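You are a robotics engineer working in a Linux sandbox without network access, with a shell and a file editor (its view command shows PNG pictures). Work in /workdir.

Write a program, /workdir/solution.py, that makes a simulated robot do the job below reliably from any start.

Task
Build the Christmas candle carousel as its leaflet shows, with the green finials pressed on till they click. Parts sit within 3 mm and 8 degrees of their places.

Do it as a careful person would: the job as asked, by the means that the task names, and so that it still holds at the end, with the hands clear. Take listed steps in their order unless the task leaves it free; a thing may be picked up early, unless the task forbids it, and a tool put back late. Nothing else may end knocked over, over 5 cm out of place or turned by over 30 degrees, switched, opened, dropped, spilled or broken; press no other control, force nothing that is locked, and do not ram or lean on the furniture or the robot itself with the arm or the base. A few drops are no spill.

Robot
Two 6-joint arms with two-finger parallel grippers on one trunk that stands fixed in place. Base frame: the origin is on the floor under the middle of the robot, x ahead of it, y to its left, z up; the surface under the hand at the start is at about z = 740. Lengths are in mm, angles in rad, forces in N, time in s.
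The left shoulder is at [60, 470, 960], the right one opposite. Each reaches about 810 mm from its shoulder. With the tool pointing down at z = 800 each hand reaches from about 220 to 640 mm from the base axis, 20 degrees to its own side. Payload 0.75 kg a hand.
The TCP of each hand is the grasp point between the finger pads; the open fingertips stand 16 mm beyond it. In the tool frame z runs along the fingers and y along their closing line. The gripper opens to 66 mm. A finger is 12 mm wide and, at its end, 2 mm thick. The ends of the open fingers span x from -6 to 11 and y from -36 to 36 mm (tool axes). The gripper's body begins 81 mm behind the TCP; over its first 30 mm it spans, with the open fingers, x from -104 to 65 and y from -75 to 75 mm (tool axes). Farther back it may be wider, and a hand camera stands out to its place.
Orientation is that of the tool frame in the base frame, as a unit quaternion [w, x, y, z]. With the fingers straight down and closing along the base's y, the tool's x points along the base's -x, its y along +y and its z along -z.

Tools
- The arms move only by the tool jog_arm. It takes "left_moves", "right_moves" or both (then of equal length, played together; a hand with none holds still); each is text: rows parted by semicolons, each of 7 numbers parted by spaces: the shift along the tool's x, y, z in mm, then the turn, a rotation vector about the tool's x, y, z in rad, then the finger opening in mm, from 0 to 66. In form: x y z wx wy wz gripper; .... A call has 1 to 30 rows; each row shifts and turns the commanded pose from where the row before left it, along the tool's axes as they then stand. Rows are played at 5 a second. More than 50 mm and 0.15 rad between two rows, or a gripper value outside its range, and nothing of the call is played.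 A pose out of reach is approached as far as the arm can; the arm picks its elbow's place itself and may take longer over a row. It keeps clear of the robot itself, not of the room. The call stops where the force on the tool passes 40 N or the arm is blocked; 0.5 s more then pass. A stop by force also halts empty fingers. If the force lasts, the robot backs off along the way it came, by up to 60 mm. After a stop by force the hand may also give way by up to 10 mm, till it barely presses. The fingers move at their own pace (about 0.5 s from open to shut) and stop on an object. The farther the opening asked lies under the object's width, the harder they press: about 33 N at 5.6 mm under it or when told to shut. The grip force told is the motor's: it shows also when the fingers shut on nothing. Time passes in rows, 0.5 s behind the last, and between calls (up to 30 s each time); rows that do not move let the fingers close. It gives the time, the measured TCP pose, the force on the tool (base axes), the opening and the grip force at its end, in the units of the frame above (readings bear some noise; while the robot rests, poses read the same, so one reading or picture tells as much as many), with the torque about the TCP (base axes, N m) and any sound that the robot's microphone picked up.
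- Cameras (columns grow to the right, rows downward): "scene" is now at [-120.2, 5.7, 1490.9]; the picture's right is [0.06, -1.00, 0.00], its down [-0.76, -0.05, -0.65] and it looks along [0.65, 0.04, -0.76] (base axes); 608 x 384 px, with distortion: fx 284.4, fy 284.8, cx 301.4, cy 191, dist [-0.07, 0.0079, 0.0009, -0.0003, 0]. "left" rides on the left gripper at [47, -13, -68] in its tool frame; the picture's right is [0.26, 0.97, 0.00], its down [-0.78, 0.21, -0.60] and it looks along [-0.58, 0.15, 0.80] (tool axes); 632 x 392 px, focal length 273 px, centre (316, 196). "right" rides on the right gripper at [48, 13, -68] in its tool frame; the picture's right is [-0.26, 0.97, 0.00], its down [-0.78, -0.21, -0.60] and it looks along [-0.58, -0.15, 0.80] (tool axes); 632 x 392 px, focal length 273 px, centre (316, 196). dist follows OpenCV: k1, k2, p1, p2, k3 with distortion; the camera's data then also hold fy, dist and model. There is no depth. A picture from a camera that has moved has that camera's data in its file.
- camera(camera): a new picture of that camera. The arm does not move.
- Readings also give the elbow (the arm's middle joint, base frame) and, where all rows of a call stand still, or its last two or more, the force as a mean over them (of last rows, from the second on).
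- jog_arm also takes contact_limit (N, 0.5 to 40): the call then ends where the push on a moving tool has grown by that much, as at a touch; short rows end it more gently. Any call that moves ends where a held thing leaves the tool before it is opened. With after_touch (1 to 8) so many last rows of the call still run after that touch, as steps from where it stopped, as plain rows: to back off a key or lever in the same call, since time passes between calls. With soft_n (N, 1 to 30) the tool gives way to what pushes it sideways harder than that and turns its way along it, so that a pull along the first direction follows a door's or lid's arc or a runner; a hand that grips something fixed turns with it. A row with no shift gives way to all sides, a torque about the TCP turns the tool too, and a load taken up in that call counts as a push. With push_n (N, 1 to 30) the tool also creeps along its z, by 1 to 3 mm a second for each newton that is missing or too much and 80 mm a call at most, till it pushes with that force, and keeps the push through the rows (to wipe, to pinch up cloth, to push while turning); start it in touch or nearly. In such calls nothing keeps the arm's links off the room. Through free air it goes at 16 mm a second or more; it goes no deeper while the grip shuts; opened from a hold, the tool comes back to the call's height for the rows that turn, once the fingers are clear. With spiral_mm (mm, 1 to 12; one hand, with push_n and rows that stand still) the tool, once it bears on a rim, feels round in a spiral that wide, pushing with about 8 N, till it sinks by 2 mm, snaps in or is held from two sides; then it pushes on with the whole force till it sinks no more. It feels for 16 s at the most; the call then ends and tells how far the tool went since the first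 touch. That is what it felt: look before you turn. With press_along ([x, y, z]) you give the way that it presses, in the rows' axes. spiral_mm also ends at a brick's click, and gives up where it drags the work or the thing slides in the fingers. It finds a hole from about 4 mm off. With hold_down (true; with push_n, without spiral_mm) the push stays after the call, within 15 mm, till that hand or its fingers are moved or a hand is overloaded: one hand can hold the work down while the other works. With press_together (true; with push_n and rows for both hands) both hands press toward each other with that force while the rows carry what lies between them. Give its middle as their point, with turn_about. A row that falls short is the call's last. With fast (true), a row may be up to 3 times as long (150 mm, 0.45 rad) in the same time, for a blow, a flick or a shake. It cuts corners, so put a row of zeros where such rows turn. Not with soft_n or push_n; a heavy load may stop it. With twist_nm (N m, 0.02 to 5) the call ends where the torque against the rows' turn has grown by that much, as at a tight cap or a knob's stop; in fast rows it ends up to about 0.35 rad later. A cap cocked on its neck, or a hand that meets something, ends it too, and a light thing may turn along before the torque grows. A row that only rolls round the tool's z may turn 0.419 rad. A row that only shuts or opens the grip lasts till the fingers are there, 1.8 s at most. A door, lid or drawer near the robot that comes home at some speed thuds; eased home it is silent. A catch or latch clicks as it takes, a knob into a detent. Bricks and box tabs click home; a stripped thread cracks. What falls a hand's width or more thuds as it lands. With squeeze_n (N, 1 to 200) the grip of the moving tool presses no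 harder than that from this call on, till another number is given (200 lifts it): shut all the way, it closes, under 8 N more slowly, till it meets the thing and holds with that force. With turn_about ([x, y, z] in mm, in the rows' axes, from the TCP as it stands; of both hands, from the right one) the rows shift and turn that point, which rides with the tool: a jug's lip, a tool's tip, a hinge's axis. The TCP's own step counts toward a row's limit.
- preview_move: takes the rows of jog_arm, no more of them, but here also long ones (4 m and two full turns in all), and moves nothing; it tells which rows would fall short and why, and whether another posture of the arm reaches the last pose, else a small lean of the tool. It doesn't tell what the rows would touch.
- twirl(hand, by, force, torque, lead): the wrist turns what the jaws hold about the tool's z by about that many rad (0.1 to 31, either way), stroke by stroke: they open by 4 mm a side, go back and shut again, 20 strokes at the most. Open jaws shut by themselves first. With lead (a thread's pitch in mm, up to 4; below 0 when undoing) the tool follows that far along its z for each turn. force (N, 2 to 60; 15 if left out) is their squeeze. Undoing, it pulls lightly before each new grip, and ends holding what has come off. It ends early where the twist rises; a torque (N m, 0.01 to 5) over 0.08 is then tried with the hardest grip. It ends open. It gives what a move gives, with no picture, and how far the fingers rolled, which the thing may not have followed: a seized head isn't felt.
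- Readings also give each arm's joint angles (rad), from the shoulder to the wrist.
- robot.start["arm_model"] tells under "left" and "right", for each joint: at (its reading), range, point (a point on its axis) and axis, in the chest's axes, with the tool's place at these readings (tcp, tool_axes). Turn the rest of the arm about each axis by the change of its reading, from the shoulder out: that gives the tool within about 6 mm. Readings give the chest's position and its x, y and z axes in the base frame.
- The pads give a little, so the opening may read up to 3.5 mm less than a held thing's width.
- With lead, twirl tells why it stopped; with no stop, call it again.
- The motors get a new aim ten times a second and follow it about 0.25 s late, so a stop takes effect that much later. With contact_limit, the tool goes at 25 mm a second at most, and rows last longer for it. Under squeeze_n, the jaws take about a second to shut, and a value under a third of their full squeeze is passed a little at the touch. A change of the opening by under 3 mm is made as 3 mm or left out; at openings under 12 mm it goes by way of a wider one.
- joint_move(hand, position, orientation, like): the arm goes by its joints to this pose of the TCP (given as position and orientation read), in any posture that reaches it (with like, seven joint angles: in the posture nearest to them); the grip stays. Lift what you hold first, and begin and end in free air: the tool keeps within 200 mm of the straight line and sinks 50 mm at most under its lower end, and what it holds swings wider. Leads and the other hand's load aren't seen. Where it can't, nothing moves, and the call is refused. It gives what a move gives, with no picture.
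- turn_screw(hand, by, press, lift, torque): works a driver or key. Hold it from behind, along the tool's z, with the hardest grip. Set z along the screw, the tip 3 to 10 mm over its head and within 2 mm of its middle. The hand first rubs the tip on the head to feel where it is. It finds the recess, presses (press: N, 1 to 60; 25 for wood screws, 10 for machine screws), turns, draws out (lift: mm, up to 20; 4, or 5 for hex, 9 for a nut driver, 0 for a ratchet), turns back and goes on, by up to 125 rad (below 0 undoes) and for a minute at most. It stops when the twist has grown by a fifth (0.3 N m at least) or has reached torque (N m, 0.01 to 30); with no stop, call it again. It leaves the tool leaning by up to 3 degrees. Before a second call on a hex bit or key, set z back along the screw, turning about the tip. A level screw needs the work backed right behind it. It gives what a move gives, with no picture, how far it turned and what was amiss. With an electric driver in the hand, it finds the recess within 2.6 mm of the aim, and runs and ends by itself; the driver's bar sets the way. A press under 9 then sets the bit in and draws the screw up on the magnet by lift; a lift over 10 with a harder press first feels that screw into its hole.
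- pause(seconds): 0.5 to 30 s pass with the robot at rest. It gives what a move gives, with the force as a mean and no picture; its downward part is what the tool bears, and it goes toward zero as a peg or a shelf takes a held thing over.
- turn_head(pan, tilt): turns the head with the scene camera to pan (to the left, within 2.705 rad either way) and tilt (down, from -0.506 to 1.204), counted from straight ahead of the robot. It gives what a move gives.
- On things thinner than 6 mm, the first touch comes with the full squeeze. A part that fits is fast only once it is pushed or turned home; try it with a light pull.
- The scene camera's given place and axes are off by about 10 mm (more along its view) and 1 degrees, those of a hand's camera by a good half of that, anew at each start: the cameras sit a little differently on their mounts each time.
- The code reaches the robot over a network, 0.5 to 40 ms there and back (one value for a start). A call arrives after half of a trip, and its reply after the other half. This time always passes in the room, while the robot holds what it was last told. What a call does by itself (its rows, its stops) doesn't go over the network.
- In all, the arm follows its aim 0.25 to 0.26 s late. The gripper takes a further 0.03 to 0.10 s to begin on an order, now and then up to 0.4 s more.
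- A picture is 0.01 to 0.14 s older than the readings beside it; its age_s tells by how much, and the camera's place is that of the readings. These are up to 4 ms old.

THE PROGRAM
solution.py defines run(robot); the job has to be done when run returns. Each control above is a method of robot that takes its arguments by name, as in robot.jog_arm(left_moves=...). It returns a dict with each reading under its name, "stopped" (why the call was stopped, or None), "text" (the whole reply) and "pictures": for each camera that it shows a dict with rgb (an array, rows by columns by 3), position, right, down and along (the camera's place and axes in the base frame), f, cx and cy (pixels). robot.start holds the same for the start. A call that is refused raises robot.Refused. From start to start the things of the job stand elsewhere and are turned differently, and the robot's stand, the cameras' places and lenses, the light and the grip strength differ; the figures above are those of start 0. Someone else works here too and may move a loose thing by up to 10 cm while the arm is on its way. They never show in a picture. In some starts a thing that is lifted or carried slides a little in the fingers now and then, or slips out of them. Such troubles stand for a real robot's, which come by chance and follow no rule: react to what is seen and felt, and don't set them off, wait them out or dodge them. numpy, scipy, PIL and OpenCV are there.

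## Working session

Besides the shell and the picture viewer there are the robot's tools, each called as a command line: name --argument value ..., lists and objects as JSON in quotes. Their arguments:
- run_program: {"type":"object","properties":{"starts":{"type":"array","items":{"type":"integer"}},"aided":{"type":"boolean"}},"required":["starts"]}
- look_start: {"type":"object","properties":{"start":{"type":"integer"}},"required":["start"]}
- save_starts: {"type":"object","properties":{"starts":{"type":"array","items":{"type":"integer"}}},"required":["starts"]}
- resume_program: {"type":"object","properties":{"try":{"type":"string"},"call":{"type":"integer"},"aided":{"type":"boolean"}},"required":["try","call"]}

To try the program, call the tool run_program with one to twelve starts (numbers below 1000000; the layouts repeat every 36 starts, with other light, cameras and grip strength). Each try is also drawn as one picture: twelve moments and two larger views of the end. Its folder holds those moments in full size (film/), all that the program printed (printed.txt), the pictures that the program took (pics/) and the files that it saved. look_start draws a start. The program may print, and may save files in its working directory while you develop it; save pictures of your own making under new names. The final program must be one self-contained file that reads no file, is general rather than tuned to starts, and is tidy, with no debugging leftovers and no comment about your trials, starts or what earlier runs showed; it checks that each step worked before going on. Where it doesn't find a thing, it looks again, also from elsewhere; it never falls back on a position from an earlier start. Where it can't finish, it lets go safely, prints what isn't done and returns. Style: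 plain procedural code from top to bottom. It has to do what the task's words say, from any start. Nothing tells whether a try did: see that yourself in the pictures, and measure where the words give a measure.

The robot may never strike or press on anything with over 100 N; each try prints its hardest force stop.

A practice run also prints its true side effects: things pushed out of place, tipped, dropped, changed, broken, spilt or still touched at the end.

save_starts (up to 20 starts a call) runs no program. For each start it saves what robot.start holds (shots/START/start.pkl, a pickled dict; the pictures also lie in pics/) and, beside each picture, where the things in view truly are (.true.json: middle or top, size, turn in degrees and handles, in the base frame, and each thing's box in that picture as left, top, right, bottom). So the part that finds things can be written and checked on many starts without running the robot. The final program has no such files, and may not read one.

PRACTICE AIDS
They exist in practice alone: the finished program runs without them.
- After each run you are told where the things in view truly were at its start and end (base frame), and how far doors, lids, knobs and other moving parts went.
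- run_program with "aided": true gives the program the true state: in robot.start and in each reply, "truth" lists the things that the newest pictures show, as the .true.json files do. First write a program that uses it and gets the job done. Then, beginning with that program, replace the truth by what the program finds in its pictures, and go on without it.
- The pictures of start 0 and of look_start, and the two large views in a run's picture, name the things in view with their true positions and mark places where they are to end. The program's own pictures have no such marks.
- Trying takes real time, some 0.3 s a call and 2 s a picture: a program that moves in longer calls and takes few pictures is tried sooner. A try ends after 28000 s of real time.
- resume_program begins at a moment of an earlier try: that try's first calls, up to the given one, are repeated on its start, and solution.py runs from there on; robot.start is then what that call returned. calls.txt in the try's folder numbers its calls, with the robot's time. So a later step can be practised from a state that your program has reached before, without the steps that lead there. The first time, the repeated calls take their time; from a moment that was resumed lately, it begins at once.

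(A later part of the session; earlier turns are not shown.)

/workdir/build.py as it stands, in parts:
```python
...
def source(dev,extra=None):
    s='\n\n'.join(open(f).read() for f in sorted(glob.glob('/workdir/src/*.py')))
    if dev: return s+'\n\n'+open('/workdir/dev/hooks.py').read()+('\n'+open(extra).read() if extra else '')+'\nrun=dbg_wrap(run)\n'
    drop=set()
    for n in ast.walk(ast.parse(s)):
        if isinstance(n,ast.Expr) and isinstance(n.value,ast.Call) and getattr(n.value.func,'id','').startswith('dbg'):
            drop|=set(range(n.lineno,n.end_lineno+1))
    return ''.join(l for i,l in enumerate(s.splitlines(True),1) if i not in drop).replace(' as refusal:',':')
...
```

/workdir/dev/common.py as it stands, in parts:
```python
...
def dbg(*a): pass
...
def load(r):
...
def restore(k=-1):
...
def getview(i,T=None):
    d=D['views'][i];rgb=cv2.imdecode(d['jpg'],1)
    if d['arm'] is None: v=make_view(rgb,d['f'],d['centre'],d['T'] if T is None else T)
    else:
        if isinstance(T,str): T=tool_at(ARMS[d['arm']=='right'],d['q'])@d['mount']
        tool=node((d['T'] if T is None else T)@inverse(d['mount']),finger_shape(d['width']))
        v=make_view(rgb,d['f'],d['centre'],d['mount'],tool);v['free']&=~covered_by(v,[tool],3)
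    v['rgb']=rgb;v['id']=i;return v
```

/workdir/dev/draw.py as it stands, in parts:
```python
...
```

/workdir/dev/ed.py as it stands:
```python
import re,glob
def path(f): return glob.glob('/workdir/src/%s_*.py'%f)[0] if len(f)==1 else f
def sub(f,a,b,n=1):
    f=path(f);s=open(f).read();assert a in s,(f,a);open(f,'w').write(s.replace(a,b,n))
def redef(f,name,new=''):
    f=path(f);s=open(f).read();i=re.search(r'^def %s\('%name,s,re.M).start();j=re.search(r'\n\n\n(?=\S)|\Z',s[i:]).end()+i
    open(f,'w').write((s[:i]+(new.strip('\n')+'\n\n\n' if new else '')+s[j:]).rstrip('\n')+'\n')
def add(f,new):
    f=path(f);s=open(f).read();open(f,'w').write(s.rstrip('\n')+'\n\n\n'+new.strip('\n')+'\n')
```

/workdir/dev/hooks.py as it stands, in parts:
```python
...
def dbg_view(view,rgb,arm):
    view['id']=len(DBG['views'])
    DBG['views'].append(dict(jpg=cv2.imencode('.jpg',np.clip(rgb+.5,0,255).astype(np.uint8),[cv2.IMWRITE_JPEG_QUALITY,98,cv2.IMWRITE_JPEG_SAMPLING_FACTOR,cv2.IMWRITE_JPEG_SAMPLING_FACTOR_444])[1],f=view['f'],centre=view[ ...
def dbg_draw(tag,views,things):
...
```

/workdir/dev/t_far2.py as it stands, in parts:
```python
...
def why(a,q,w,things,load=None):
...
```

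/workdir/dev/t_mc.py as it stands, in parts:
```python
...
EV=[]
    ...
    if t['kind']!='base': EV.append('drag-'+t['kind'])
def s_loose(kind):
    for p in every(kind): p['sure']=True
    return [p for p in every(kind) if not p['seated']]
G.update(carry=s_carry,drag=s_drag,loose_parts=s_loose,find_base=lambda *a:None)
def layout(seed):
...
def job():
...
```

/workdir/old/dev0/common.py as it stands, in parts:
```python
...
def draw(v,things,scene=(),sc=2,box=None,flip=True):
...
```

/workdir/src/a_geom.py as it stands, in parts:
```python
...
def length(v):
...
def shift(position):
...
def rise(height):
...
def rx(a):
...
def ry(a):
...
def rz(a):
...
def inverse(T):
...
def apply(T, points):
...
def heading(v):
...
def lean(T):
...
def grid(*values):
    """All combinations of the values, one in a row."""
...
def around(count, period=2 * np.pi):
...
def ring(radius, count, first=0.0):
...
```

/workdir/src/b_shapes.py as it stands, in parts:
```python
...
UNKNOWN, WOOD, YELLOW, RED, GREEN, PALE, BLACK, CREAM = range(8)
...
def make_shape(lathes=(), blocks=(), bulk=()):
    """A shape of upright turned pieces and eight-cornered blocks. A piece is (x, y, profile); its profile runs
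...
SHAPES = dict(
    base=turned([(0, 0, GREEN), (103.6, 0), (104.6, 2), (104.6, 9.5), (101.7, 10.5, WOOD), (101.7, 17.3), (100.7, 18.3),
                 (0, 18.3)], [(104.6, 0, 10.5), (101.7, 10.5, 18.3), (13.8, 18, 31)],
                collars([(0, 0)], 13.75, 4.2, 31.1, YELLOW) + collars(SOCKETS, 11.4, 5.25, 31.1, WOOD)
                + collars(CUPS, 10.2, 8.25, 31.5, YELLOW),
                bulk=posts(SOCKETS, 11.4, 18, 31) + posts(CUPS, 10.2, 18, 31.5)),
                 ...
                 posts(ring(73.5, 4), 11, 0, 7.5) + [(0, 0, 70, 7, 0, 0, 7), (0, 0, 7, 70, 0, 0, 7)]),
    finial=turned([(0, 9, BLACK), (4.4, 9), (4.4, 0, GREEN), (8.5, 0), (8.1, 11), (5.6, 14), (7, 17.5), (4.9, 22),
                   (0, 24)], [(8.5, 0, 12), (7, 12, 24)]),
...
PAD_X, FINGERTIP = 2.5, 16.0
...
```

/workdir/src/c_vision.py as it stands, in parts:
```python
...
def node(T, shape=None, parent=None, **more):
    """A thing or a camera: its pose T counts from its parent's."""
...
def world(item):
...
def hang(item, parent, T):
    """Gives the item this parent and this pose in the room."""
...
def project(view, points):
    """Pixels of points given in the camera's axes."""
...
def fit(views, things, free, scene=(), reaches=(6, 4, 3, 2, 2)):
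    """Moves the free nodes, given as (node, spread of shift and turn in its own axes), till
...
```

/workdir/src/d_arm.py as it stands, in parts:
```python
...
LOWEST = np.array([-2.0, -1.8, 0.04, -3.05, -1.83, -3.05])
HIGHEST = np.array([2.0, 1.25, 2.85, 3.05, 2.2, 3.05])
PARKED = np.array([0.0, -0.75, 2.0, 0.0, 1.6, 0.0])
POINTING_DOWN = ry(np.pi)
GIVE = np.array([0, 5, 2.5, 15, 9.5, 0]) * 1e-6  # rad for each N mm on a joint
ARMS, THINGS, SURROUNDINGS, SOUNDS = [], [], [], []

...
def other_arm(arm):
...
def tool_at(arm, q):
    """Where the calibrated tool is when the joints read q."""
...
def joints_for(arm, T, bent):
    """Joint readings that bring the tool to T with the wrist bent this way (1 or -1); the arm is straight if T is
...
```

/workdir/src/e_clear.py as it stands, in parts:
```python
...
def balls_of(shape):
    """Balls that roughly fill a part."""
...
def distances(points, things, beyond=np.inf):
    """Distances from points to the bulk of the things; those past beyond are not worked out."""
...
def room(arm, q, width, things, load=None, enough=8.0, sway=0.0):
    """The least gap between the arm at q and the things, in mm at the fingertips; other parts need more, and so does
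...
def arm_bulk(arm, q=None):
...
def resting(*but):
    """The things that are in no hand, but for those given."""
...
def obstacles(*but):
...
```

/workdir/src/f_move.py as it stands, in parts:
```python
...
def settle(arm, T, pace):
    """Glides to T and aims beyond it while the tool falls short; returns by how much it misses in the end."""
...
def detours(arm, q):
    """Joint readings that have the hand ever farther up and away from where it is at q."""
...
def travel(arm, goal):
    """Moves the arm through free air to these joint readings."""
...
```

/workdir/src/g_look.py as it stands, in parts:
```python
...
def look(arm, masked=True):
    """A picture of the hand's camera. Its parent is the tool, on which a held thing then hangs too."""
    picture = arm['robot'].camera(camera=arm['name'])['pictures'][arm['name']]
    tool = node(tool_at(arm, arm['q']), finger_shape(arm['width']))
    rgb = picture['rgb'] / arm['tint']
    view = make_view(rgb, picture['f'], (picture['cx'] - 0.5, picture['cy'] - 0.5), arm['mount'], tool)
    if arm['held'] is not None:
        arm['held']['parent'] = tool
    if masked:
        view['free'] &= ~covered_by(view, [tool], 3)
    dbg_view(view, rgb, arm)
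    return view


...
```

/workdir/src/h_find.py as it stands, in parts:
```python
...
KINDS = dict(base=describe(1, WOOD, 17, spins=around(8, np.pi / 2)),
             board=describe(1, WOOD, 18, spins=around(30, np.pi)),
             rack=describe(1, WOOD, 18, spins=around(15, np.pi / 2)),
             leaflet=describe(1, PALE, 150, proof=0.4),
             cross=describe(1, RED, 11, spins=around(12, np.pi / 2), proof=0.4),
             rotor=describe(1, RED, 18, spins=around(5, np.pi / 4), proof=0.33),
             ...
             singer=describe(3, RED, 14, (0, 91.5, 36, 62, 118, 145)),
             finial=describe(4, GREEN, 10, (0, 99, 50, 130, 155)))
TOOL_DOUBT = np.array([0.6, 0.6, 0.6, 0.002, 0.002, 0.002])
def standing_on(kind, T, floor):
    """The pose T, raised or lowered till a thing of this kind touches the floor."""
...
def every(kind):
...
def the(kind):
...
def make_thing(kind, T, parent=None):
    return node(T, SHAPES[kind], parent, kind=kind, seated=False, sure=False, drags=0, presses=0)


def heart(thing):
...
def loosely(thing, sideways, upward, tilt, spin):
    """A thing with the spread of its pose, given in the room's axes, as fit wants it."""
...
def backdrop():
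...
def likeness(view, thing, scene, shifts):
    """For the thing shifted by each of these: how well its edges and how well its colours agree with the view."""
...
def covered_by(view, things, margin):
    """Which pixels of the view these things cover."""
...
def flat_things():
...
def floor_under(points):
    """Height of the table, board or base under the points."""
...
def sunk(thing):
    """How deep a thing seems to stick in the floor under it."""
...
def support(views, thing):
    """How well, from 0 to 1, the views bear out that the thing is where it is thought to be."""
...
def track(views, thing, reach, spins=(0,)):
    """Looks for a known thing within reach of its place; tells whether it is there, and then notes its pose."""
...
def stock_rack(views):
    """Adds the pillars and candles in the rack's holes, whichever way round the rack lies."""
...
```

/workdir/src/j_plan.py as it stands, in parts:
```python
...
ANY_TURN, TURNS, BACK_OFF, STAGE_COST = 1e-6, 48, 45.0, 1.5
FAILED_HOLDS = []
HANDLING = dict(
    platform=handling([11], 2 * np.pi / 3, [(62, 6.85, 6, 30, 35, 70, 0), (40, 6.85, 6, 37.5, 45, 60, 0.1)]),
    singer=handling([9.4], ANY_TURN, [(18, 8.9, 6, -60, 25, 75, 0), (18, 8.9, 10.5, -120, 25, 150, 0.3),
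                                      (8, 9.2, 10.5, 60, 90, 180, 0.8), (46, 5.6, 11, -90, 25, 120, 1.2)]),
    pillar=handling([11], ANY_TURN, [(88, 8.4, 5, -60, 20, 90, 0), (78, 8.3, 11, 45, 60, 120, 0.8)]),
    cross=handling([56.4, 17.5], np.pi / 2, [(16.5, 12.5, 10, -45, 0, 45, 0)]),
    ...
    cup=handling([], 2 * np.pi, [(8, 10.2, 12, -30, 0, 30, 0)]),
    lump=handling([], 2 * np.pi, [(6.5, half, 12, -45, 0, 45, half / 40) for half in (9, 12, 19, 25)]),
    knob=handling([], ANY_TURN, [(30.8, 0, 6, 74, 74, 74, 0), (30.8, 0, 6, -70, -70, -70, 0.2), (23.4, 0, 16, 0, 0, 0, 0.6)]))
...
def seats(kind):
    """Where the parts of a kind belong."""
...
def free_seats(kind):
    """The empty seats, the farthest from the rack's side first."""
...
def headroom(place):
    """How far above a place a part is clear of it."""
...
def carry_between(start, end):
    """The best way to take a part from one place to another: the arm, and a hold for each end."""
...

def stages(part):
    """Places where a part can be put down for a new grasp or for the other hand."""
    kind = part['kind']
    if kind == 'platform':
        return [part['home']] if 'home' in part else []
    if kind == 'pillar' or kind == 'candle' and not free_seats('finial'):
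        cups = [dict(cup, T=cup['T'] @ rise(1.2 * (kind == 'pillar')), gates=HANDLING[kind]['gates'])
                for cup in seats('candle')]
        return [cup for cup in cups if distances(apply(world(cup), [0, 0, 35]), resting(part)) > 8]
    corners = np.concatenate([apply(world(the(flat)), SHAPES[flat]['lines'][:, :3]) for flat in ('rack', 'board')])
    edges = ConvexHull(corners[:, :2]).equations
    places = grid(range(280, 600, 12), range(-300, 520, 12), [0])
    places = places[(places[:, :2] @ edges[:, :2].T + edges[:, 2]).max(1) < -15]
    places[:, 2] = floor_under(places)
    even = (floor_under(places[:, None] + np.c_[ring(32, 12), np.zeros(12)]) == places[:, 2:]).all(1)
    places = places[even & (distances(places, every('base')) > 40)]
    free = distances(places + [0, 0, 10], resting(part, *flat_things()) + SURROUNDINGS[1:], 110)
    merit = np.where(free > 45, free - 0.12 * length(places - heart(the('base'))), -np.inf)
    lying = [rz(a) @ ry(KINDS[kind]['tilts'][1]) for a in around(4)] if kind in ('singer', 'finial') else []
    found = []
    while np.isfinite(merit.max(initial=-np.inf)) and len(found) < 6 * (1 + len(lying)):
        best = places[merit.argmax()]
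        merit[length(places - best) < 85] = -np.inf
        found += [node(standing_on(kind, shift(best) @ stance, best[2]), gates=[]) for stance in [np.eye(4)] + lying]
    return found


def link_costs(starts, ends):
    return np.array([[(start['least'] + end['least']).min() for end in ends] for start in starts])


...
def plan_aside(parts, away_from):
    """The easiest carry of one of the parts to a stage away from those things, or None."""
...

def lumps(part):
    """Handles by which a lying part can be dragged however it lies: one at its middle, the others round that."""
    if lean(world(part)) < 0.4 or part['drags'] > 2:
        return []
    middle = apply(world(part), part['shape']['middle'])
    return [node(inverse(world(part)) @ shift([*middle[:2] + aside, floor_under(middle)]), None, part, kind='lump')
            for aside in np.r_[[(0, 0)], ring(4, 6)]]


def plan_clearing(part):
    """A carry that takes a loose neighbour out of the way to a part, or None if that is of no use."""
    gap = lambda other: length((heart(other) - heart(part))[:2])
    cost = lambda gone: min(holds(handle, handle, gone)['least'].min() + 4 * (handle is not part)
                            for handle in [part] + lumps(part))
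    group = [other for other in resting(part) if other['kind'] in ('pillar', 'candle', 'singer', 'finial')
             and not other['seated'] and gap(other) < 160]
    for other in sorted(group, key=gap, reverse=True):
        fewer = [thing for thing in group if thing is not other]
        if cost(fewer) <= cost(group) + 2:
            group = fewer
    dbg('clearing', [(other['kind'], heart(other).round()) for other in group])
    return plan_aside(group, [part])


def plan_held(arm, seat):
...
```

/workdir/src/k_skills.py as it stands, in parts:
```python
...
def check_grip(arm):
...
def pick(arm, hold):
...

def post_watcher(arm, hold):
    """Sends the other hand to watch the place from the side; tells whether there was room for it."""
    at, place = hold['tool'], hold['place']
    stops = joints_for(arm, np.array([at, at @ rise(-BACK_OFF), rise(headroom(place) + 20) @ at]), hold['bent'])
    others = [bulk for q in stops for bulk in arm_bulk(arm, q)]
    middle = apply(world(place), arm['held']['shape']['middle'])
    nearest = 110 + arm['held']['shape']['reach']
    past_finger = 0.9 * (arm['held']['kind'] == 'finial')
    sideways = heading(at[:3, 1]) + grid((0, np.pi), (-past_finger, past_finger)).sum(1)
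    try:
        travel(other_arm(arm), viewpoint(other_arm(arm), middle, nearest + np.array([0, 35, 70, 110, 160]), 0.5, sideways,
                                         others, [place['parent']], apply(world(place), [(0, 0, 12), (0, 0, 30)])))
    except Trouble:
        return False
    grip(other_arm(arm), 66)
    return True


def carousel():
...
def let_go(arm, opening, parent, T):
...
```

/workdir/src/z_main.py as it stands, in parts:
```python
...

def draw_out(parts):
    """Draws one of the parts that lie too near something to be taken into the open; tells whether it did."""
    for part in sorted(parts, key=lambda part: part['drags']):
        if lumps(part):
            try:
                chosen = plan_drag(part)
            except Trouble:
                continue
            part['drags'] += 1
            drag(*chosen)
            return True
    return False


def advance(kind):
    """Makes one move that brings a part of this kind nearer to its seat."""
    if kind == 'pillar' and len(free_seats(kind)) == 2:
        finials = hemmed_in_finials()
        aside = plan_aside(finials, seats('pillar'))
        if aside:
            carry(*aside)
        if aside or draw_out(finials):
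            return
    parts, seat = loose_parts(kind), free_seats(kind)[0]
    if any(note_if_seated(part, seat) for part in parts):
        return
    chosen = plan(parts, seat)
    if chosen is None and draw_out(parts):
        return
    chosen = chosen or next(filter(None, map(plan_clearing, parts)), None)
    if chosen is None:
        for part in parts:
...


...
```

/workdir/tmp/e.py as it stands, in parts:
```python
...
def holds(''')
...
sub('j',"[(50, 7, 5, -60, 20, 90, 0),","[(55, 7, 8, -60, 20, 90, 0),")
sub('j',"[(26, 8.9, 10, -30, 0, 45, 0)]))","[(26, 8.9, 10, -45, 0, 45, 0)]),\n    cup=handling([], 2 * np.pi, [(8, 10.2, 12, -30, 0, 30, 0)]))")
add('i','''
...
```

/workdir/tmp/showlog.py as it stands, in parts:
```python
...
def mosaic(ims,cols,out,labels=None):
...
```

```bash
cd /workdir/dev && export OMP_NUM_THREADS=1 && cat > t_x.py <<'EOF'
from common import *
D=load('27_130');restore('surveyed')
allv=[getview(i) for i in range(30,53)]
track(allv[:7],the('rack'),45,(-0.04,0,0.04));fit(allv[:7],[the('rack')],[loosely(the('rack'),3,.5,.002,.03)],backdrop(),(4,3,2));stock_rack(allv[:7])
vs=[v for v in allv if v['id'] in (31,34,46,47,49)]
best=[]
for tilt in (140,155,170):
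  for a in around(8):
    T=rz(a)@ry(np.radians(tilt));t=make_thing('finial',shift([294,225,753]-apply(T,[0,0,10]))@T)
    fit(vs,[t],[loosely(t,6,3,.3,.3)],backdrop(),(6,4,3,2));best.append((support(vs,t),t))
best.sort(key=lambda e:-e[0]);print([(round(float(s),2),heart(t).round(),round(np.degrees(lean(t['T']))),round(np.degrees(heading(t['T'][:3,2])))) for s,t in best[:4]])
t=best[0][1];ims=[]
for v in vs:
    print(v['id'],support([v],t),likeness(v,t,backdrop(),np.zeros((1,3))).T)
    m=project(v,apply(inverse(world(v)),heart(t)));ims.append(cv2.resize(draw(v,[t],[the('rack')],4,(m[0]-35,m[1]-35,70.001,70.001)),(250,250)))
mosaic(ims,5,'/workdir/tmp/a.png',['']*5)
EOF
python3 t_x.py; sed -n 150,190p ../src/c_vision.py
```

```text
[(0.63, array([293., 226., 752.]), 179, 129), (0.63, array([293., 226., 752.]), 180, -173), (0.62, array([293., 226., 752.]), 180, 137), (0.62, array([293., 226., 752.]), 180, 167)]
31 0.5805301570104477 [[0.93 0.84]]
34 0.03595873050933332 [[0.1  0.14]]
46 0.6363756420668051 [[0.87 0.95]]
47 0.5692777651113907 [[0.97 0.68]]
49 0.7408345025118678 [[0.85 0.87]]
    own = owner.reshape(2, -1) == [other is thing for other in scene].index(True)
    slack = 3 + distance / 60
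    own &= np.abs(behind) < slack
    keep = (behind.min(0) > -slack) & own.any(0)
    crease = (colour[0] == colour[1]) & (behind.max(0) < slack)
    return dict(local=local[keep], normals=normals[keep], colours=colour.T[keep], crease=crease[keep],
                outward=[1, -1] @ own[:, keep])


def value_at(image, pixels):
    places = np.clip(pixels + 0.5, 0, np.array(image.shape[::-1]) - 1).astype(int)
    return image[places[..., 1], places[..., 0]]


def in_sight(view, pixels):
    return value_at(view['free'], pixels)


def edge_strength(change, colours):
    """How well colour changes across edges (edges by places by rgb) agree with the expected colours."""
    size = np.linalg.norm(change, axis=-1)
    expected = EDGE_SIGN[colours[:, 0], colours[:, 1]]
    signed = np.einsum('npc,nc->np', change, expected)
    faint = (colours == CREAM).any(1, keepdims=True)
    return np.where(expected.any(1)[:, None], np.clip(signed, 0, size * (1 + faint)), size)


def find_edges(view, edges, pixels, reach):
    """How far along its normal each edge point's match lies, and how distinct it is."""
    steps = np.arange(-reach - 1, reach + 1.01, 0.5)
    places = pixels[:, None] + edges['normals'][:, None] * steps[:, None]
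    profile = cv2.remap(view['smooth'], places.astype(np.float32), None, cv2.INTER_CUBIC)
    change = (profile[:, 2:] - profile[:, :-2]) / (profile.mean((1, 2), keepdims=True) + 25)
    strength = edge_strength(change, edges['colours'])
    before, here, after = strength[:, :-2], strength[:, 1:-1], strength[:, 2:]
    steps = steps[2:-2]
    merit = np.where((here >= before) & (here > after), np.sqrt(here) * np.exp(-0.7 * (steps / reach) ** 2), 0)
    best = (np.arange(len(pixels)), merit.argmax(1))
    bend = np.minimum(before[best] - 2 * here[best] + after[best], -1e-9)
    offset = steps[best[1]] + np.clip(0.25 * (before[best] - after[best]) / bend, -0.25, 0.25)
    return offset, np.clip((here[best] - 0.03) / 0.12, 0, 1) * (merit[best] > 0)
```

View /workdir/tmp/a.png

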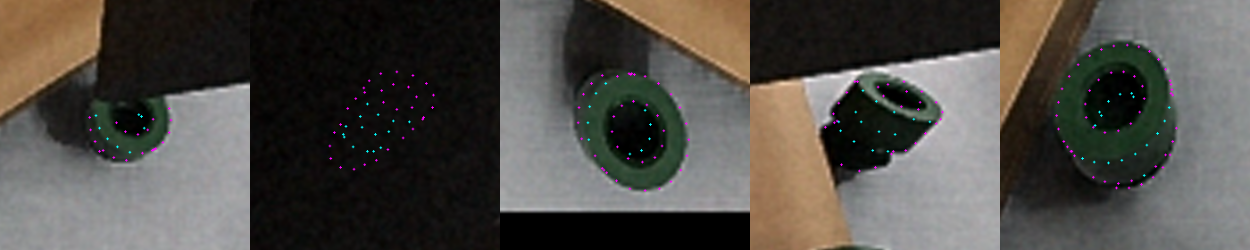

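```bash
cd /workdir/dev && export OMP_NUM_THREADS=1 && python3 - <<'EOF'
from ed import *
sub('h',"(0, 99, 50, 130, 155)","(0, 99, 50, 140, 180)")
sub('b',"(4.4, 9), (4.4, 0, GREEN)","(4.8, 9), (4.8, 0, GREEN)")
EOF
cat > t_x.py <<'EOF'
from common import *
ims=[]
for r,ids in (('27_130',(34,)),('27_129',(20,60,61,62,63))):
  D=load(r)
  for i in ids:
    v=getview(i);im=np.clip((v['rgb']/255.)**.5*255,0,255).astype(np.uint8);im[~v['free']]=im[~v['free']]//2+[0,0,110];ims.append(cv2.resize(im,(420,260)));print(D['views'][i]['width'],D['views'][i]['arm'])
mosaic(ims,3,'/workdir/tmp/a.png',['']*6)
EOF
python3 t_x.py
```

```text
65.9 left
66.0 right
65.8 left
65.8 left
65.8 left
33.8 left
```

View /workdir/tmp/a.png

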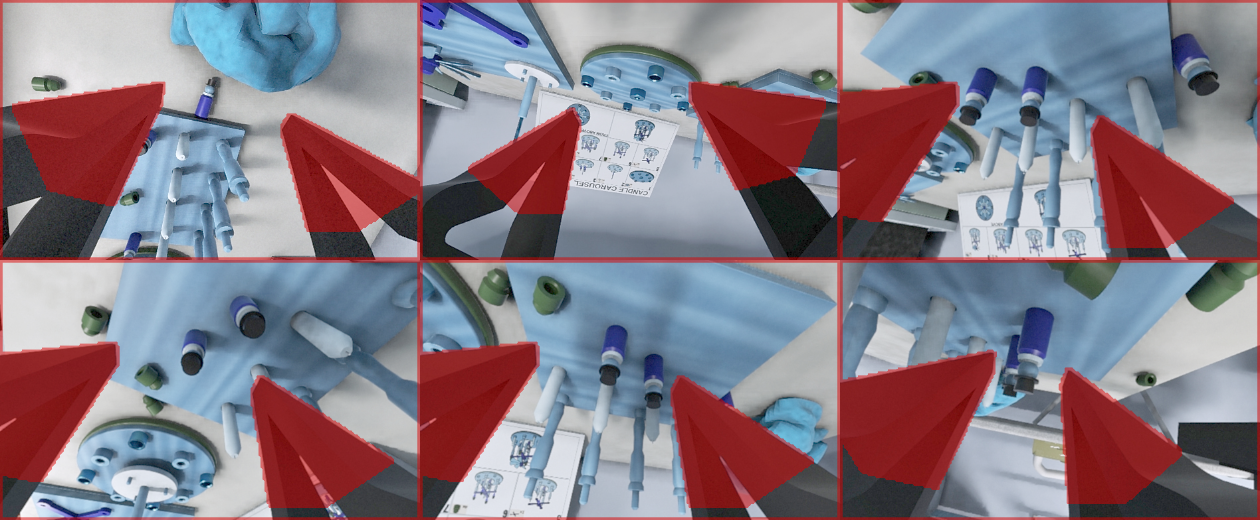

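```bash
cd /workdir/dev && export OMP_NUM_THREADS=1 && python3 - <<'EOF'
from ed import *
redef('b','finger_shape','''
def finger_shape(width, longer=0.0):
    """The two wedges at the ends of the fingers at this opening, in the tool's axes, or these drawn out longer."""
    sections = (((4.8, 0, FINGERTIP), (20, 5.1, -30)), ((4.8, 1.65, FINGERTIP), (15.3, 24, -30)))
    wedge = np.array([((PAD_X if z > 0 else 0.5) + s * half, width / 2 + y, z)
                      for s in (-1, 1) for face in sections for half, y, z in face])
    wedge[1::2] += longer * (wedge[1::2] - wedge[::2])
    return make_shape(blocks=[(wedge * [1, side, 1], BLACK) for side in (-1, 1)])
''')
sub('g',"covered_by(view, [tool], 3)","covered_by(view, [dict(tool, shape=finger_shape(arm['width'], 0.9))], 3)")
sub('/workdir/dev/common.py',"covered_by(v,[tool],3)","covered_by(v,[dict(tool,shape=finger_shape(d['width'],.9))],3)")
sub('/workdir/dev/hooks.py',"QUALITY,98","QUALITY,94")
EOF
sed -i "s/(20,60,61,62,63)/(20,63,65,66,67)/; s/\[0,0,110\]/[110,0,0]/" t_x.py; python3 t_x.py
```

```text
65.9 left
66.0 right
33.8 left
16.9 left
65.8 right
16.9 left
```

View /workdir/tmp/a.png

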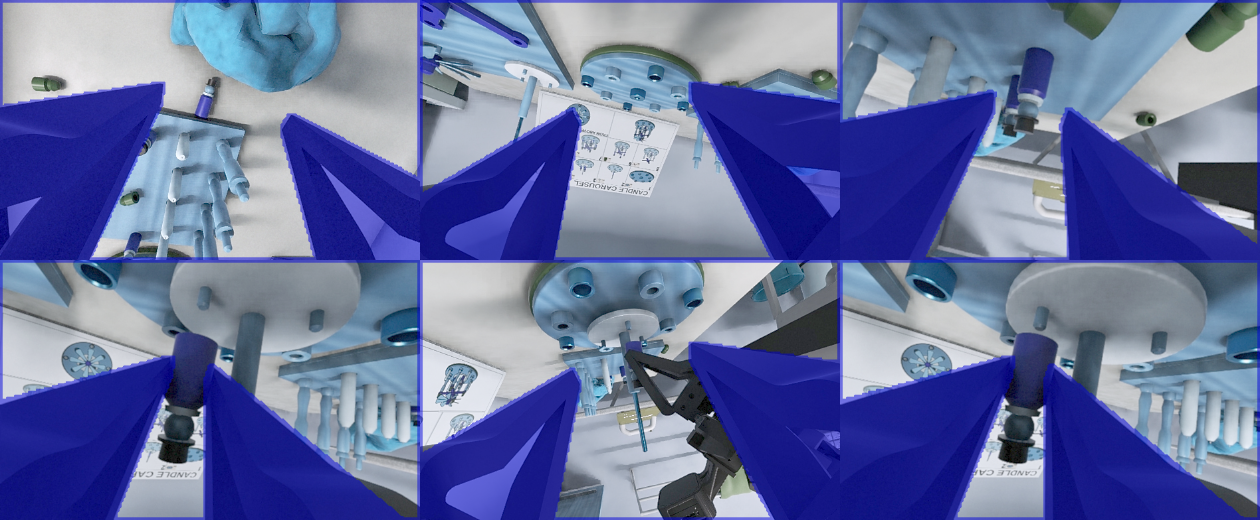

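```bash
cd /workdir/dev && export OMP_NUM_THREADS=1 && python3 - <<'EOF'
from ed import *
redef('f','route','''
def freedom(trip, stops):
    """The least room on the way through the stops, as a share of what is needed: less near the trip's ends, and more
    between the stops, where the arm sways."""
    arm = trip['arm']
    passed = np.concatenate([np.linspace(a, b, int(np.abs((b - a) * [3, 3, 2, 1, 1, 0.6]).max() / 0.04) + 2)[1:]
                             for a, b in zip(stops, stops[1:])])
    away = np.abs(passed[:, None] - [*trip['ends'], *stops]) @ SWEEP
    needed = np.clip(away[:, :2] / 8, trip['wanted'], 12).min(1)
    sway = np.clip(away.min(1, keepdims=True) / 80 - 0.5, 0, 1.5)
    return (room(arm, passed, arm['width'], trip['things'], arm['held'], 14, sway) / needed).min()


def explore(trip, least):
    """Grows a tree of ways with this much freedom from each end of a trip; returns the stops on a way through both,
    or None if they do not meet."""
    chance = np.random.default_rng(len(FAILED_HOLDS))
    trees = [[[q]] for q in trip['ends']]
    for number in range(900):
        own, other = trees[number % 2], trees[1 - number % 2]
        way = own[int(len(own) * chance.random() ** 0.7)]
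        q = np.clip(way[-1] + chance.normal(size=6) * chance.choice((8, 20, 50)) / SWEEP, LOWEST + 0.1, HIGHEST - 0.1)
        if q[2] > 0.4 and freedom(trip, [way[-1], q]) > least:
            own.append(way + [q])
            onward = min(other, key=lambda way: np.abs(way[-1] - q) @ SWEEP)
            if freedom(trip, [q, onward[-1]]) > least:
                stops = (own[-1] + onward[::-1])[::1 - 2 * (number % 2)]
                for k in reversed(range(1, len(stops) - 1)):
                    if freedom(trip, [stops[k - 1], stops[k + 1]]) > least:
                        del stops[k]
                return stops
    return None


def route(arm, goal, least_detour=0):
    """Joint readings to pass on a free way to the goal, or None if there is none."""
    things, ends = obstacles() + arm_bulk(other_arm(arm)), np.array([arm['q'], goal])
    trip = dict(arm=arm, things=things, ends=ends,
                wanted=np.clip(0.7 * room(arm, ends, arm['width'], things, arm['held'], 14), 0.5, 10))
    outward, inward = detours(arm, arm['q']), detours(arm, goal)
    best, most = None, 0.3
    for first, second in sorted(grid(*[range(least_detour, len(outward))] * 2).astype(int).tolist(), key=sum):
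        stops = [arm['q']] + [outward[first]] * (first > 0) + [inward[second]] * (second > 0) + [goal]
        share = freedom(trip, stops)
        if share > most and min(q[2] for q in stops[1:]) > 0.4:
            best, most = stops, share
        if most >= 1:
            break
    dbg(most < 1 and ('route room', arm['name'], most, trip['wanted']))
    for least in (0.7, 0.4):
        stops = most < least and explore(trip, least)
        if stops:
            dbg('explored', least, len(stops))
            best, most = stops, least
    return best and best[1:]
''')
sub('d',"ARMS, THINGS, SURROUNDINGS, SOUNDS = [], [], [], []","SWEEP = np.array([550, 550, 400, 150, 200, 80])  # about how many mm the hand moves for each rad of a joint\nARMS, THINGS, SURROUNDINGS, SOUNDS, FAILED_HOLDS = [], [], [], [], []")
sub('j',"FAILED_HOLDS = []\n","")
EOF
cat > t_x.py <<'EOF'
from common import *
import common
from t_far2 import why
common.dbg=lambda *a: a[0] is not False and print(*a)
D=load('27_132');restore('s18')
for a in ARMS:
    t0=time.time();r=route(a,PARKED);print(time.time()-t0,r and [tool_at(a,q)[:3,3].round() for q in r])
a=ARMS[1];print(why(a,a['q'],66,arm_bulk(ARMS[0])),room(a,a['q'],66,arm_bulk(ARMS[0]),None,20))
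EOF
python3 t_x.py
```

```text
('route room', 'left', 0.3, array([0.9, 9.8]))
explored 0.7 3
0.3472609519958496 [array([438., 205., 866.]), array([ 240.,  480., 1122.])]
('route room', 'right', 0.3, array([6.57, 9.8 ]))
explored 0.7 4
2.2540698051452637 [array([312., 141., 903.]), array([202., 144., 961.]), array([ 249., -462., 1125.])]
[] 10.38295976046858
```

```bash
cd /workdir/dev && export OMP_NUM_THREADS=1 && cat > t_x.py <<'EOF'
from t_mc import *
for seed in map(int,sys.argv[1:]):
    layout(seed);c=the('rack')['T'][:3,3];f0=[(heart(p)-c).round() for p in every('finial')];fs=every('finial');r=job();print(seed,'rack',c[:2].round(),'base',the('base')['T'][:2,3].round(),r,' '.join(EV))
    if r=='ok': continue
    p=s_loose('finial')[0];print('   from',[f for f,o in zip(f0,fs) if o is p]);p['drags']=0
    car=[t for t in carousel() if t['kind']!='base']
    for nm,ig in (('all',[]),('-candles',every('candle')),('-carousel',car),('-both',car+every('candle')),('-rack',car+every('candle')+every('rack')),('-leaflet',car+every('candle')+every('leaflet'))):
        print('   ',nm,holds(p,p,ig)['least'].min().round(1),[holds(l,l,ig)['least'].min().round(1).item() for l in lumps(p)])
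EOF
python3 t_x.py 6 12 14 > ../tmp/o1.txt & python3 t_x.py 29 61 69 > ../tmp/o2.txt; wait; cat ../tmp/o1.txt ../tmp/o2.txt
```

```text
6 rack [509. 254.] base [503.   9.] FAIL there is no way to set a finial [(array([  18., -123.,    8.]), 99, -130)] stage-singer drag-finial drag-finial drag-finial stage-finial
   from [array([  37., -118.,    8.])]
    all inf [inf, inf, inf, inf, inf, inf, inf]
    -candles inf [inf, inf, inf, inf, inf, inf, inf]
    -carousel inf [1.4, 1.5, 1.4, 1.4, 1.4, 1.4, 1.5]
    -both inf [1.3, 1.4, 1.3, 1.3, 1.3, 1.3, 1.3]
    -rack 1.7 [1.3, 1.3, 1.3, 1.2, 1.2, 1.3, 1.3]
    -leaflet inf [1.3, 1.4, 1.3, 1.3, 1.3, 1.3, 1.3]
12 rack [505. 208.] base [500. -37.] FAIL there is no way to set a finial [(array([  93., -128.,   11.]), 0, -154)] stage-singer drag-singer stage-finial stage-finial
   from [array([  93., -128.,   11.])]
    all inf []
    -candles inf []
    -carousel inf []
    -both inf []
    -rack 2.5 []
    -leaflet inf []
14 rack [423. 356.] base [452. 113.] FAIL there is no way to set a finial [(array([-117.,  -20.,    7.]), 97, -81)] 
   from [array([-117.,  -20.,    7.])]
    all inf [inf, inf, inf, inf, inf, inf, inf]
    -candles inf [inf, inf, inf, inf, inf, inf, inf]
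    -carousel inf [inf, inf, inf, inf, inf, inf, inf]
    -both inf [inf, inf, inf, inf, inf, inf, inf]
    -rack 1.5 [1.3, 1.3, 1.4, 1.4, 1.4, 1.4, 1.3]
    -leaflet inf [inf, inf, inf, inf, inf, inf, inf]
29 rack [501. 311.] base [497.  61.] FAIL there is no way to set a finial [(array([ 35., 117.,  13.]), 46, -162)] drag-finial stage-finial
   from [array([ 35., 117.,  13.])]
    all inf [inf, inf, inf, inf, inf, inf, inf]
    -candles inf [inf, inf, inf, inf, inf, inf, inf]
    -carousel inf [inf, inf, inf, inf, inf, inf, inf]
    -both inf [inf, inf, inf, inf, inf, inf, inf]
    -rack 0.8 [1.4, 1.4, 1.4, 1.4, 1.4, 1.3, 1.4]
    -leaflet inf [inf, inf, inf, inf, inf, inf, inf]
61 rack [407. 258.] base [403.   8.] FAIL there is no way to set a finial [(array([ -12., -127.,    9.]), 98, 13)] stage-candle stage-singer drag-finial drag-finial drag-finial stage-finial
   from [array([ -13., -129.,    9.])]
    all inf [1.2, 3.4, inf, 3.2, 1.3, 1.5, 1.7]
    -candles inf [1.2, 3.3, inf, 3.2, 1.3, 1.4, 1.7]
    -carousel 3.8 [1.0, 1.1, 1.1, 1.1, 1.1, 1.1, 1.0]
    -both 3.8 [1.0, 1.1, 1.1, 1.1, 1.1, 1.1, 1.0]
    -rack 2.3 [1.0, 1.1, 1.1, 1.0, 1.1, 1.1, 1.0]
    -leaflet 3.8 [1.0, 1.1, 1.1, 1.1, 1.1, 1.1, 1.0]
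69 rack [532. 190.] base [497. -48.] FAIL there is no way to set a finial [(array([ 139., -109.,    7.]), 96, 26)] stage-finial drag-finial drag-finial drag-finial stage-candle
   from [array([ 139., -109.,    7.])]
    all inf [inf, inf, inf, inf, inf, inf, inf]
    -candles inf [inf, inf, inf, inf, inf, inf, inf]
    -carousel inf [inf, inf, inf, inf, inf, inf, inf]
    -both inf [inf, inf, inf, inf, inf, inf, inf]
    -rack inf [inf, inf, inf, inf, inf, inf, inf]
    -leaflet inf [inf, inf, inf, inf, inf, inf, inf]
```

```bash
cd /workdir/dev && export OMP_NUM_THREADS=1 && python3 - <<'EOF'
from ed import *
redef('j','handling','''
def handling(gates, period, sides, banks=(0,)):
    """How a kind of part is handled. The gates are the heights over its seat at which it meets a hole or pin, and
    it fits again after a turn by the period. It is taken by its sides at (height, half width, how far the TCP stays
    short of its axis, least, best and most degrees between fingers and axis, cost), with one finger lower than the
    other by one of the banks."""
    grasps = [(rise(height) @ ry(-np.radians(tilt)) @ rx(bank), short, 2 * radius,
               cost + abs(tilt - best) / 120 + 2 * abs(bank))
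              for height, radius, short, least, best, most, cost in sides
              for tilt in np.arange(least, most + 1, 7.5) for bank in banks]
    places, short, widths, costs = map(np.array, zip(*grasps))
    return dict(gates=gates, period=period, widths=widths, costs=costs,
                grasps=places @ POINTING_DOWN @ shift([-PAD_X, 0, 0]) @ rise(-short))
''')
sub('j',"lump=handling([], 2 * np.pi, [(6.5, half, 12, -45, 0, 45, half / 40) for half in (9, 12, 19, 25)]),",
"lump=handling([], ANY_TURN, [(0, half, 11, -45, 0, 45, half / 40) for half in (9, 13, 22)], (-0.3, 0, 0.3)),")
redef('j','plan_drag')
redef('j','lumps','''
def lumps(part):
    """Handles by which a small or lying part can be lifted in any posture: round its middle and round its top."""
    if part['kind'] not in ('singer', 'finial') and lean(world(part)) < 0.4:
        return []
    T = rise(np.clip(sunk(part), -1, 5)) @ world(part)
    middle, balls = apply(T, part['shape']['middle']), apply(T, balls_of(part['shape'])[:, :3])
    places = [middle] + [top for top in [balls[balls[:, 2].argmax()]] if top[2] > middle[2] + 3]
    return [node(inverse(world(part)) @ shift(place + [x, y, 0]), None, part, kind='lump', awry=np.hypot(x, y) / 6)
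            for place in places for x, y in np.r_[[(0, 0)], ring(4, 4)]]


def plan_rescue(part):
    """A carry that lifts a part, which cannot be taken in a proper way, by a lump into the open, or None."""
    starts = [holds(lump, lump) for lump in lumps(part)] if holds(part, part)['least'].min() > 3 else []
    start = min(starts, key=lambda start: start['least'].min() + start['part']['awry'], default=None)
    if start is None or np.isinf(start['least'].min()):
        return None
    height = world(start['part'])[2, 3] - floor_under(heart(part))
    ends = [holds(start['part'], node(shift(place + [0, 0, height + 1]))) for place in open_places(part)]
    costs = link_costs([start], ends)[0]
    dbg('rescue', part['kind'], heart(part).round(), costs)
    return carry_between(start, ends[costs.argmin()]) if np.isfinite(costs.min(initial=np.inf)) else None
''')
s=open(path('j')).read();i=s.index('def stages(part)');j=s.index('def link_costs')
s=s[:i]+'''def open_places(part):
    """Places on the table, the rack and the board that have room all round."""
    corners = np.concatenate([apply(world(the(flat)), SHAPES[flat]['lines'][:, :3]) for flat in ('rack', 'board')])
    edges = ConvexHull(corners[:, :2]).equations
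    places = grid(range(280, 600, 12), range(-300, 520, 12), [0])
    places = places[(places[:, :2] @ edges[:, :2].T + edges[:, 2]).max(1) < -15]
    places[:, 2] = floor_under(places)
    even = (floor_under(places[:, None] + np.c_[ring(32, 12), np.zeros(12)]) == places[:, 2:]).all(1)
    places = places[even & (distances(places, every('base')) > 40)]
    free = distances(places + [0, 0, 10], resting(part, *flat_things()) + SURROUNDINGS[1:], 110)
    merit = np.where(free > 45, free - 0.12 * length(places - heart(the('base'))), -np.inf)
    found = []
    while np.isfinite(merit.max(initial=-np.inf)) and len(found) < 6:
        found.append(places[merit.argmax()])
        merit[length(places - found[-1]) < 85] = -np.inf
    return found


def stages(part):
    """Places where a part can be put down for a new grasp or for the other hand."""
    kind = part['kind']
    if kind == 'platform':
        return [part['home']] if 'home' in part else []
    if kind == 'pillar' or kind == 'candle' and not free_seats('finial'):
        cups = [dict(cup, T=cup['T'] @ rise(1.2 * (kind == 'pillar')), gates=HANDLING[kind]['gates'])
                for cup in seats('candle')]
        return [cup for cup in cups if distances(apply(world(cup), [0, 0, 35]), resting(part)) > 8]
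    lying = [rz(a) @ ry(KINDS[kind]['tilts'][1]) for a in around(4)] if kind in ('singer', 'finial') else []
    return [node(standing_on(kind, shift(place) @ stance, place[2]), gates=[])
            for place in open_places(part) for stance in [np.eye(4)] + lying]


'''+s[j:]
open(path('j'),'w').write(s)
redef('j','plan_clearing','''
def access(part, gone):
    """The cost of getting hold of a part if these things were gone."""
    cost = holds(part, part, gone)['least'].min()
    return cost if cost < 5 else min([cost] + [holds(lump, lump, gone)['least'].min() + 4 for lump in lumps(part)])


def plan_clearing(part):
    """A carry that takes a loose neighbour out of the way to a part, or None if that is of no use."""
    near = [other for other in resting(part) if other['kind'] in ('pillar', 'candle', 'singer', 'finial')
            and not other['seated'] and length((heart(other) - heart(part))[:2]) < 160]
    cost = access(part, near)
    for other in sorted(near, key=lambda other: -length((heart(other) - heart(part))[:2])):
        fewer = [thing for thing in near if thing is not other]
        cost_then = cost if np.isinf(cost) else access(part, fewer)
        if cost_then <= cost + 2:
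            near, cost = fewer, cost_then
    dbg('clearing', [(other['kind'], heart(other).round()) for other in near])
    return plan_aside(near, [part])
''')
sub('h',"sure=False, drags=0, presses=0","sure=False, presses=0")
sub('k',"def post_watcher(arm, hold):",'''def rescue(arm, take, put):
    """Lifts a part by a lump, however it then lies in the fingers, and lays it down elsewhere."""
    part = take['place']['parent']
    FAILED_HOLDS.append(take['tool'])
    pick(arm, dict(take, place=part, width=take['opening']))
    travel(arm, joints_for(arm, rise(headroom(put['place'])) @ put['tool'], put['bent']))
    settle(arm, put['tool'], 4.0)
    check_grip(arm)
    let_go(arm, take['opening'], None, put['tool'] @ part['T'])


def post_watcher(arm, hold):''')
redef('z','draw_out','''
def bring_out(parts):
    """Lifts one of the parts that lie too near something into the open; tells whether it did."""
    chosen = next(filter(None, map(plan_rescue, parts)), None)
    if chosen:
        rescue(*chosen)
    return bool(chosen)
''')
sub('z',"draw_out(","bring_out(",5)
sub('/workdir/dev/t_mc.py',"def s_loose(kind):","""def s_rescue(arm,take,put):
    t=take['place']['parent'];T=put['tool']@inverse(take['tool'])@world(t);m=apply(T,t['shape']['middle'])
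    R=rz(np.random.rand()*6.28)@ry(KINDS[t['kind']]['tilts'][1]);hang(t,None,standing_on(t['kind'],shift(m-apply(R,t['shape']['middle']))@R,floor_under(m)));EV.append('rescue-'+t['kind'])
def s_loose(kind):""")
sub('/workdir/dev/t_mc.py',"drag=s_drag,","drag=s_drag,rescue=s_rescue,")
EOF
sed -i "s/;p\['drags'\]=0//" t_x.py; python3 t_x.py 6 12 14 > ../tmp/o1.txt 2>&1 & python3 t_x.py 29 61 69 > ../tmp/o2.txt 2>&1; wait; cat ../tmp/o1.txt ../tmp/o2.txt
```

```text
6 rack [509. 254.] base [503.   9.] ok stage-singer rescue-finial stage-finial
12 rack [505. 208.] base [500. -37.] ok stage-singer rescue-singer stage-singer rescue-finial stage-finial stage-finial
14 rack [423. 356.] base [452. 113.] ok rescue-finial
29 rack [501. 311.] base [497.  61.] ok rescue-finial rescue-finial
61 rack [407. 258.] base [403.   8.] ok stage-candle stage-singer rescue-finial stage-finial
69 rack [532. 190.] base [497. -48.] FAIL there is no way to set a finial [(array([ 139., -109.,    7.]), 96, 26)] stage-finial rescue-finial
   from [array([ 139., -109.,    7.])]
    all inf [inf, inf, inf, inf, inf]
    -candles inf [inf, inf, inf, inf, inf]
    -carousel inf [inf, inf, inf, inf, inf]
    -both inf [inf, inf, inf, inf, inf]
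    -rack inf [inf, inf, 4.3, 4.2, inf]
    -leaflet inf [inf, inf, inf, inf, inf]
```

```bash
cd /workdir && export OMP_NUM_THREADS=1 && python3 build.py dev && head -30 dev/mock.py | cut -c1-200; (cd dev; nohup python3 t_mc.py 120 200 > ../tmp/mc_a.txt 2>&1 &) ; timeout 560 python3 dev/mock.py 21_16 fast | tail -5; ./lg 0_16 | grep "TROUBLE\|Error\|END\|rescue\|explored" | head
```

```text
2192 lines
# mock.py RUN [fast] : plays solution on a kinematic stand-in built from that run's found state
import sys,os,pickle,copy,glob
sys.path.insert(0,'/workdir');import build
import common as C
from common import np,cv2,Rotation
class Mock:
    class Refused(Exception): pass
    def __init__(s,things,sur):
        s.th=things;s.sur=sur[:1];s.t=0;s.n=0;s.hook=lambda s:None
        s.arms=[C.make_arm(None,'left',1),C.make_arm(None,'right',-1)]
        for a in s.arms: a.update(q=C.PARKED.copy(),width=66.,command=C.PARKED.copy())
        s.start=s.reply()
    def reply(s,text=''):
        s.n+=1;s.hook(s);r=dict(stopped=None,text=text,time=s.t)
        for a in s.arms:
            n,m=a['name'],-a['side'];T=C.links(a,a['q'])[3]
            if a['held']: C.hang(a['held'],None,T@a['rel'])
            r.update({n+'_joint angles':np.insert(a['q']*[m,1,1,m,1,m],2,0).tolist(),n+'_position':T[:3,3].tolist(),n+'_gripper_width':a['width'],n+'_contact_force':[0,0,0]})
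        return r
    def go(s,a,c):
        a['command']=c;sag,fr=C.play_of(a,c);sag,fr=C.play_of(a,c-sag);a['q']=np.clip(a['q'],c-sag-fr,c-sag+fr)
    def pause(s,seconds): return s.reply()
    def turn_head(s,pan,tilt): return s.reply()
    def joint_move(s,hand,position,orientation,like):
        a=s.arms[hand=='right'];m=-a['side'];s.go(a,np.delete(like,2)*[m,1,1,m,1,m]);s.t+=2;return s.reply()
    def jog_arm(s,left_moves=None,right_moves=None,push_n=None,**k):
        a=s.arms[left_moves is None];T=C.links(a,a['command'])[3];rows=[np.array(x.split(),float) for x in (left_moves or right_moves).split(';')]
        assert len(rows)<=30
        for x in rows:
            assert C.length(x[:3])<=50 and C.length(x[3:6])<=.15 and 0<=x[6]<=66,x
[c819 v237] END calls 819 robot s 931.60 real 183.03 cpu 182.18
[c522 v153] rescue finial [382. 345. 751.] [1.43 inf 2.78 inf inf 1.29]
[c819 v237] END calls 819 robot s 931.60 real 183.03 cpu 182.18
```

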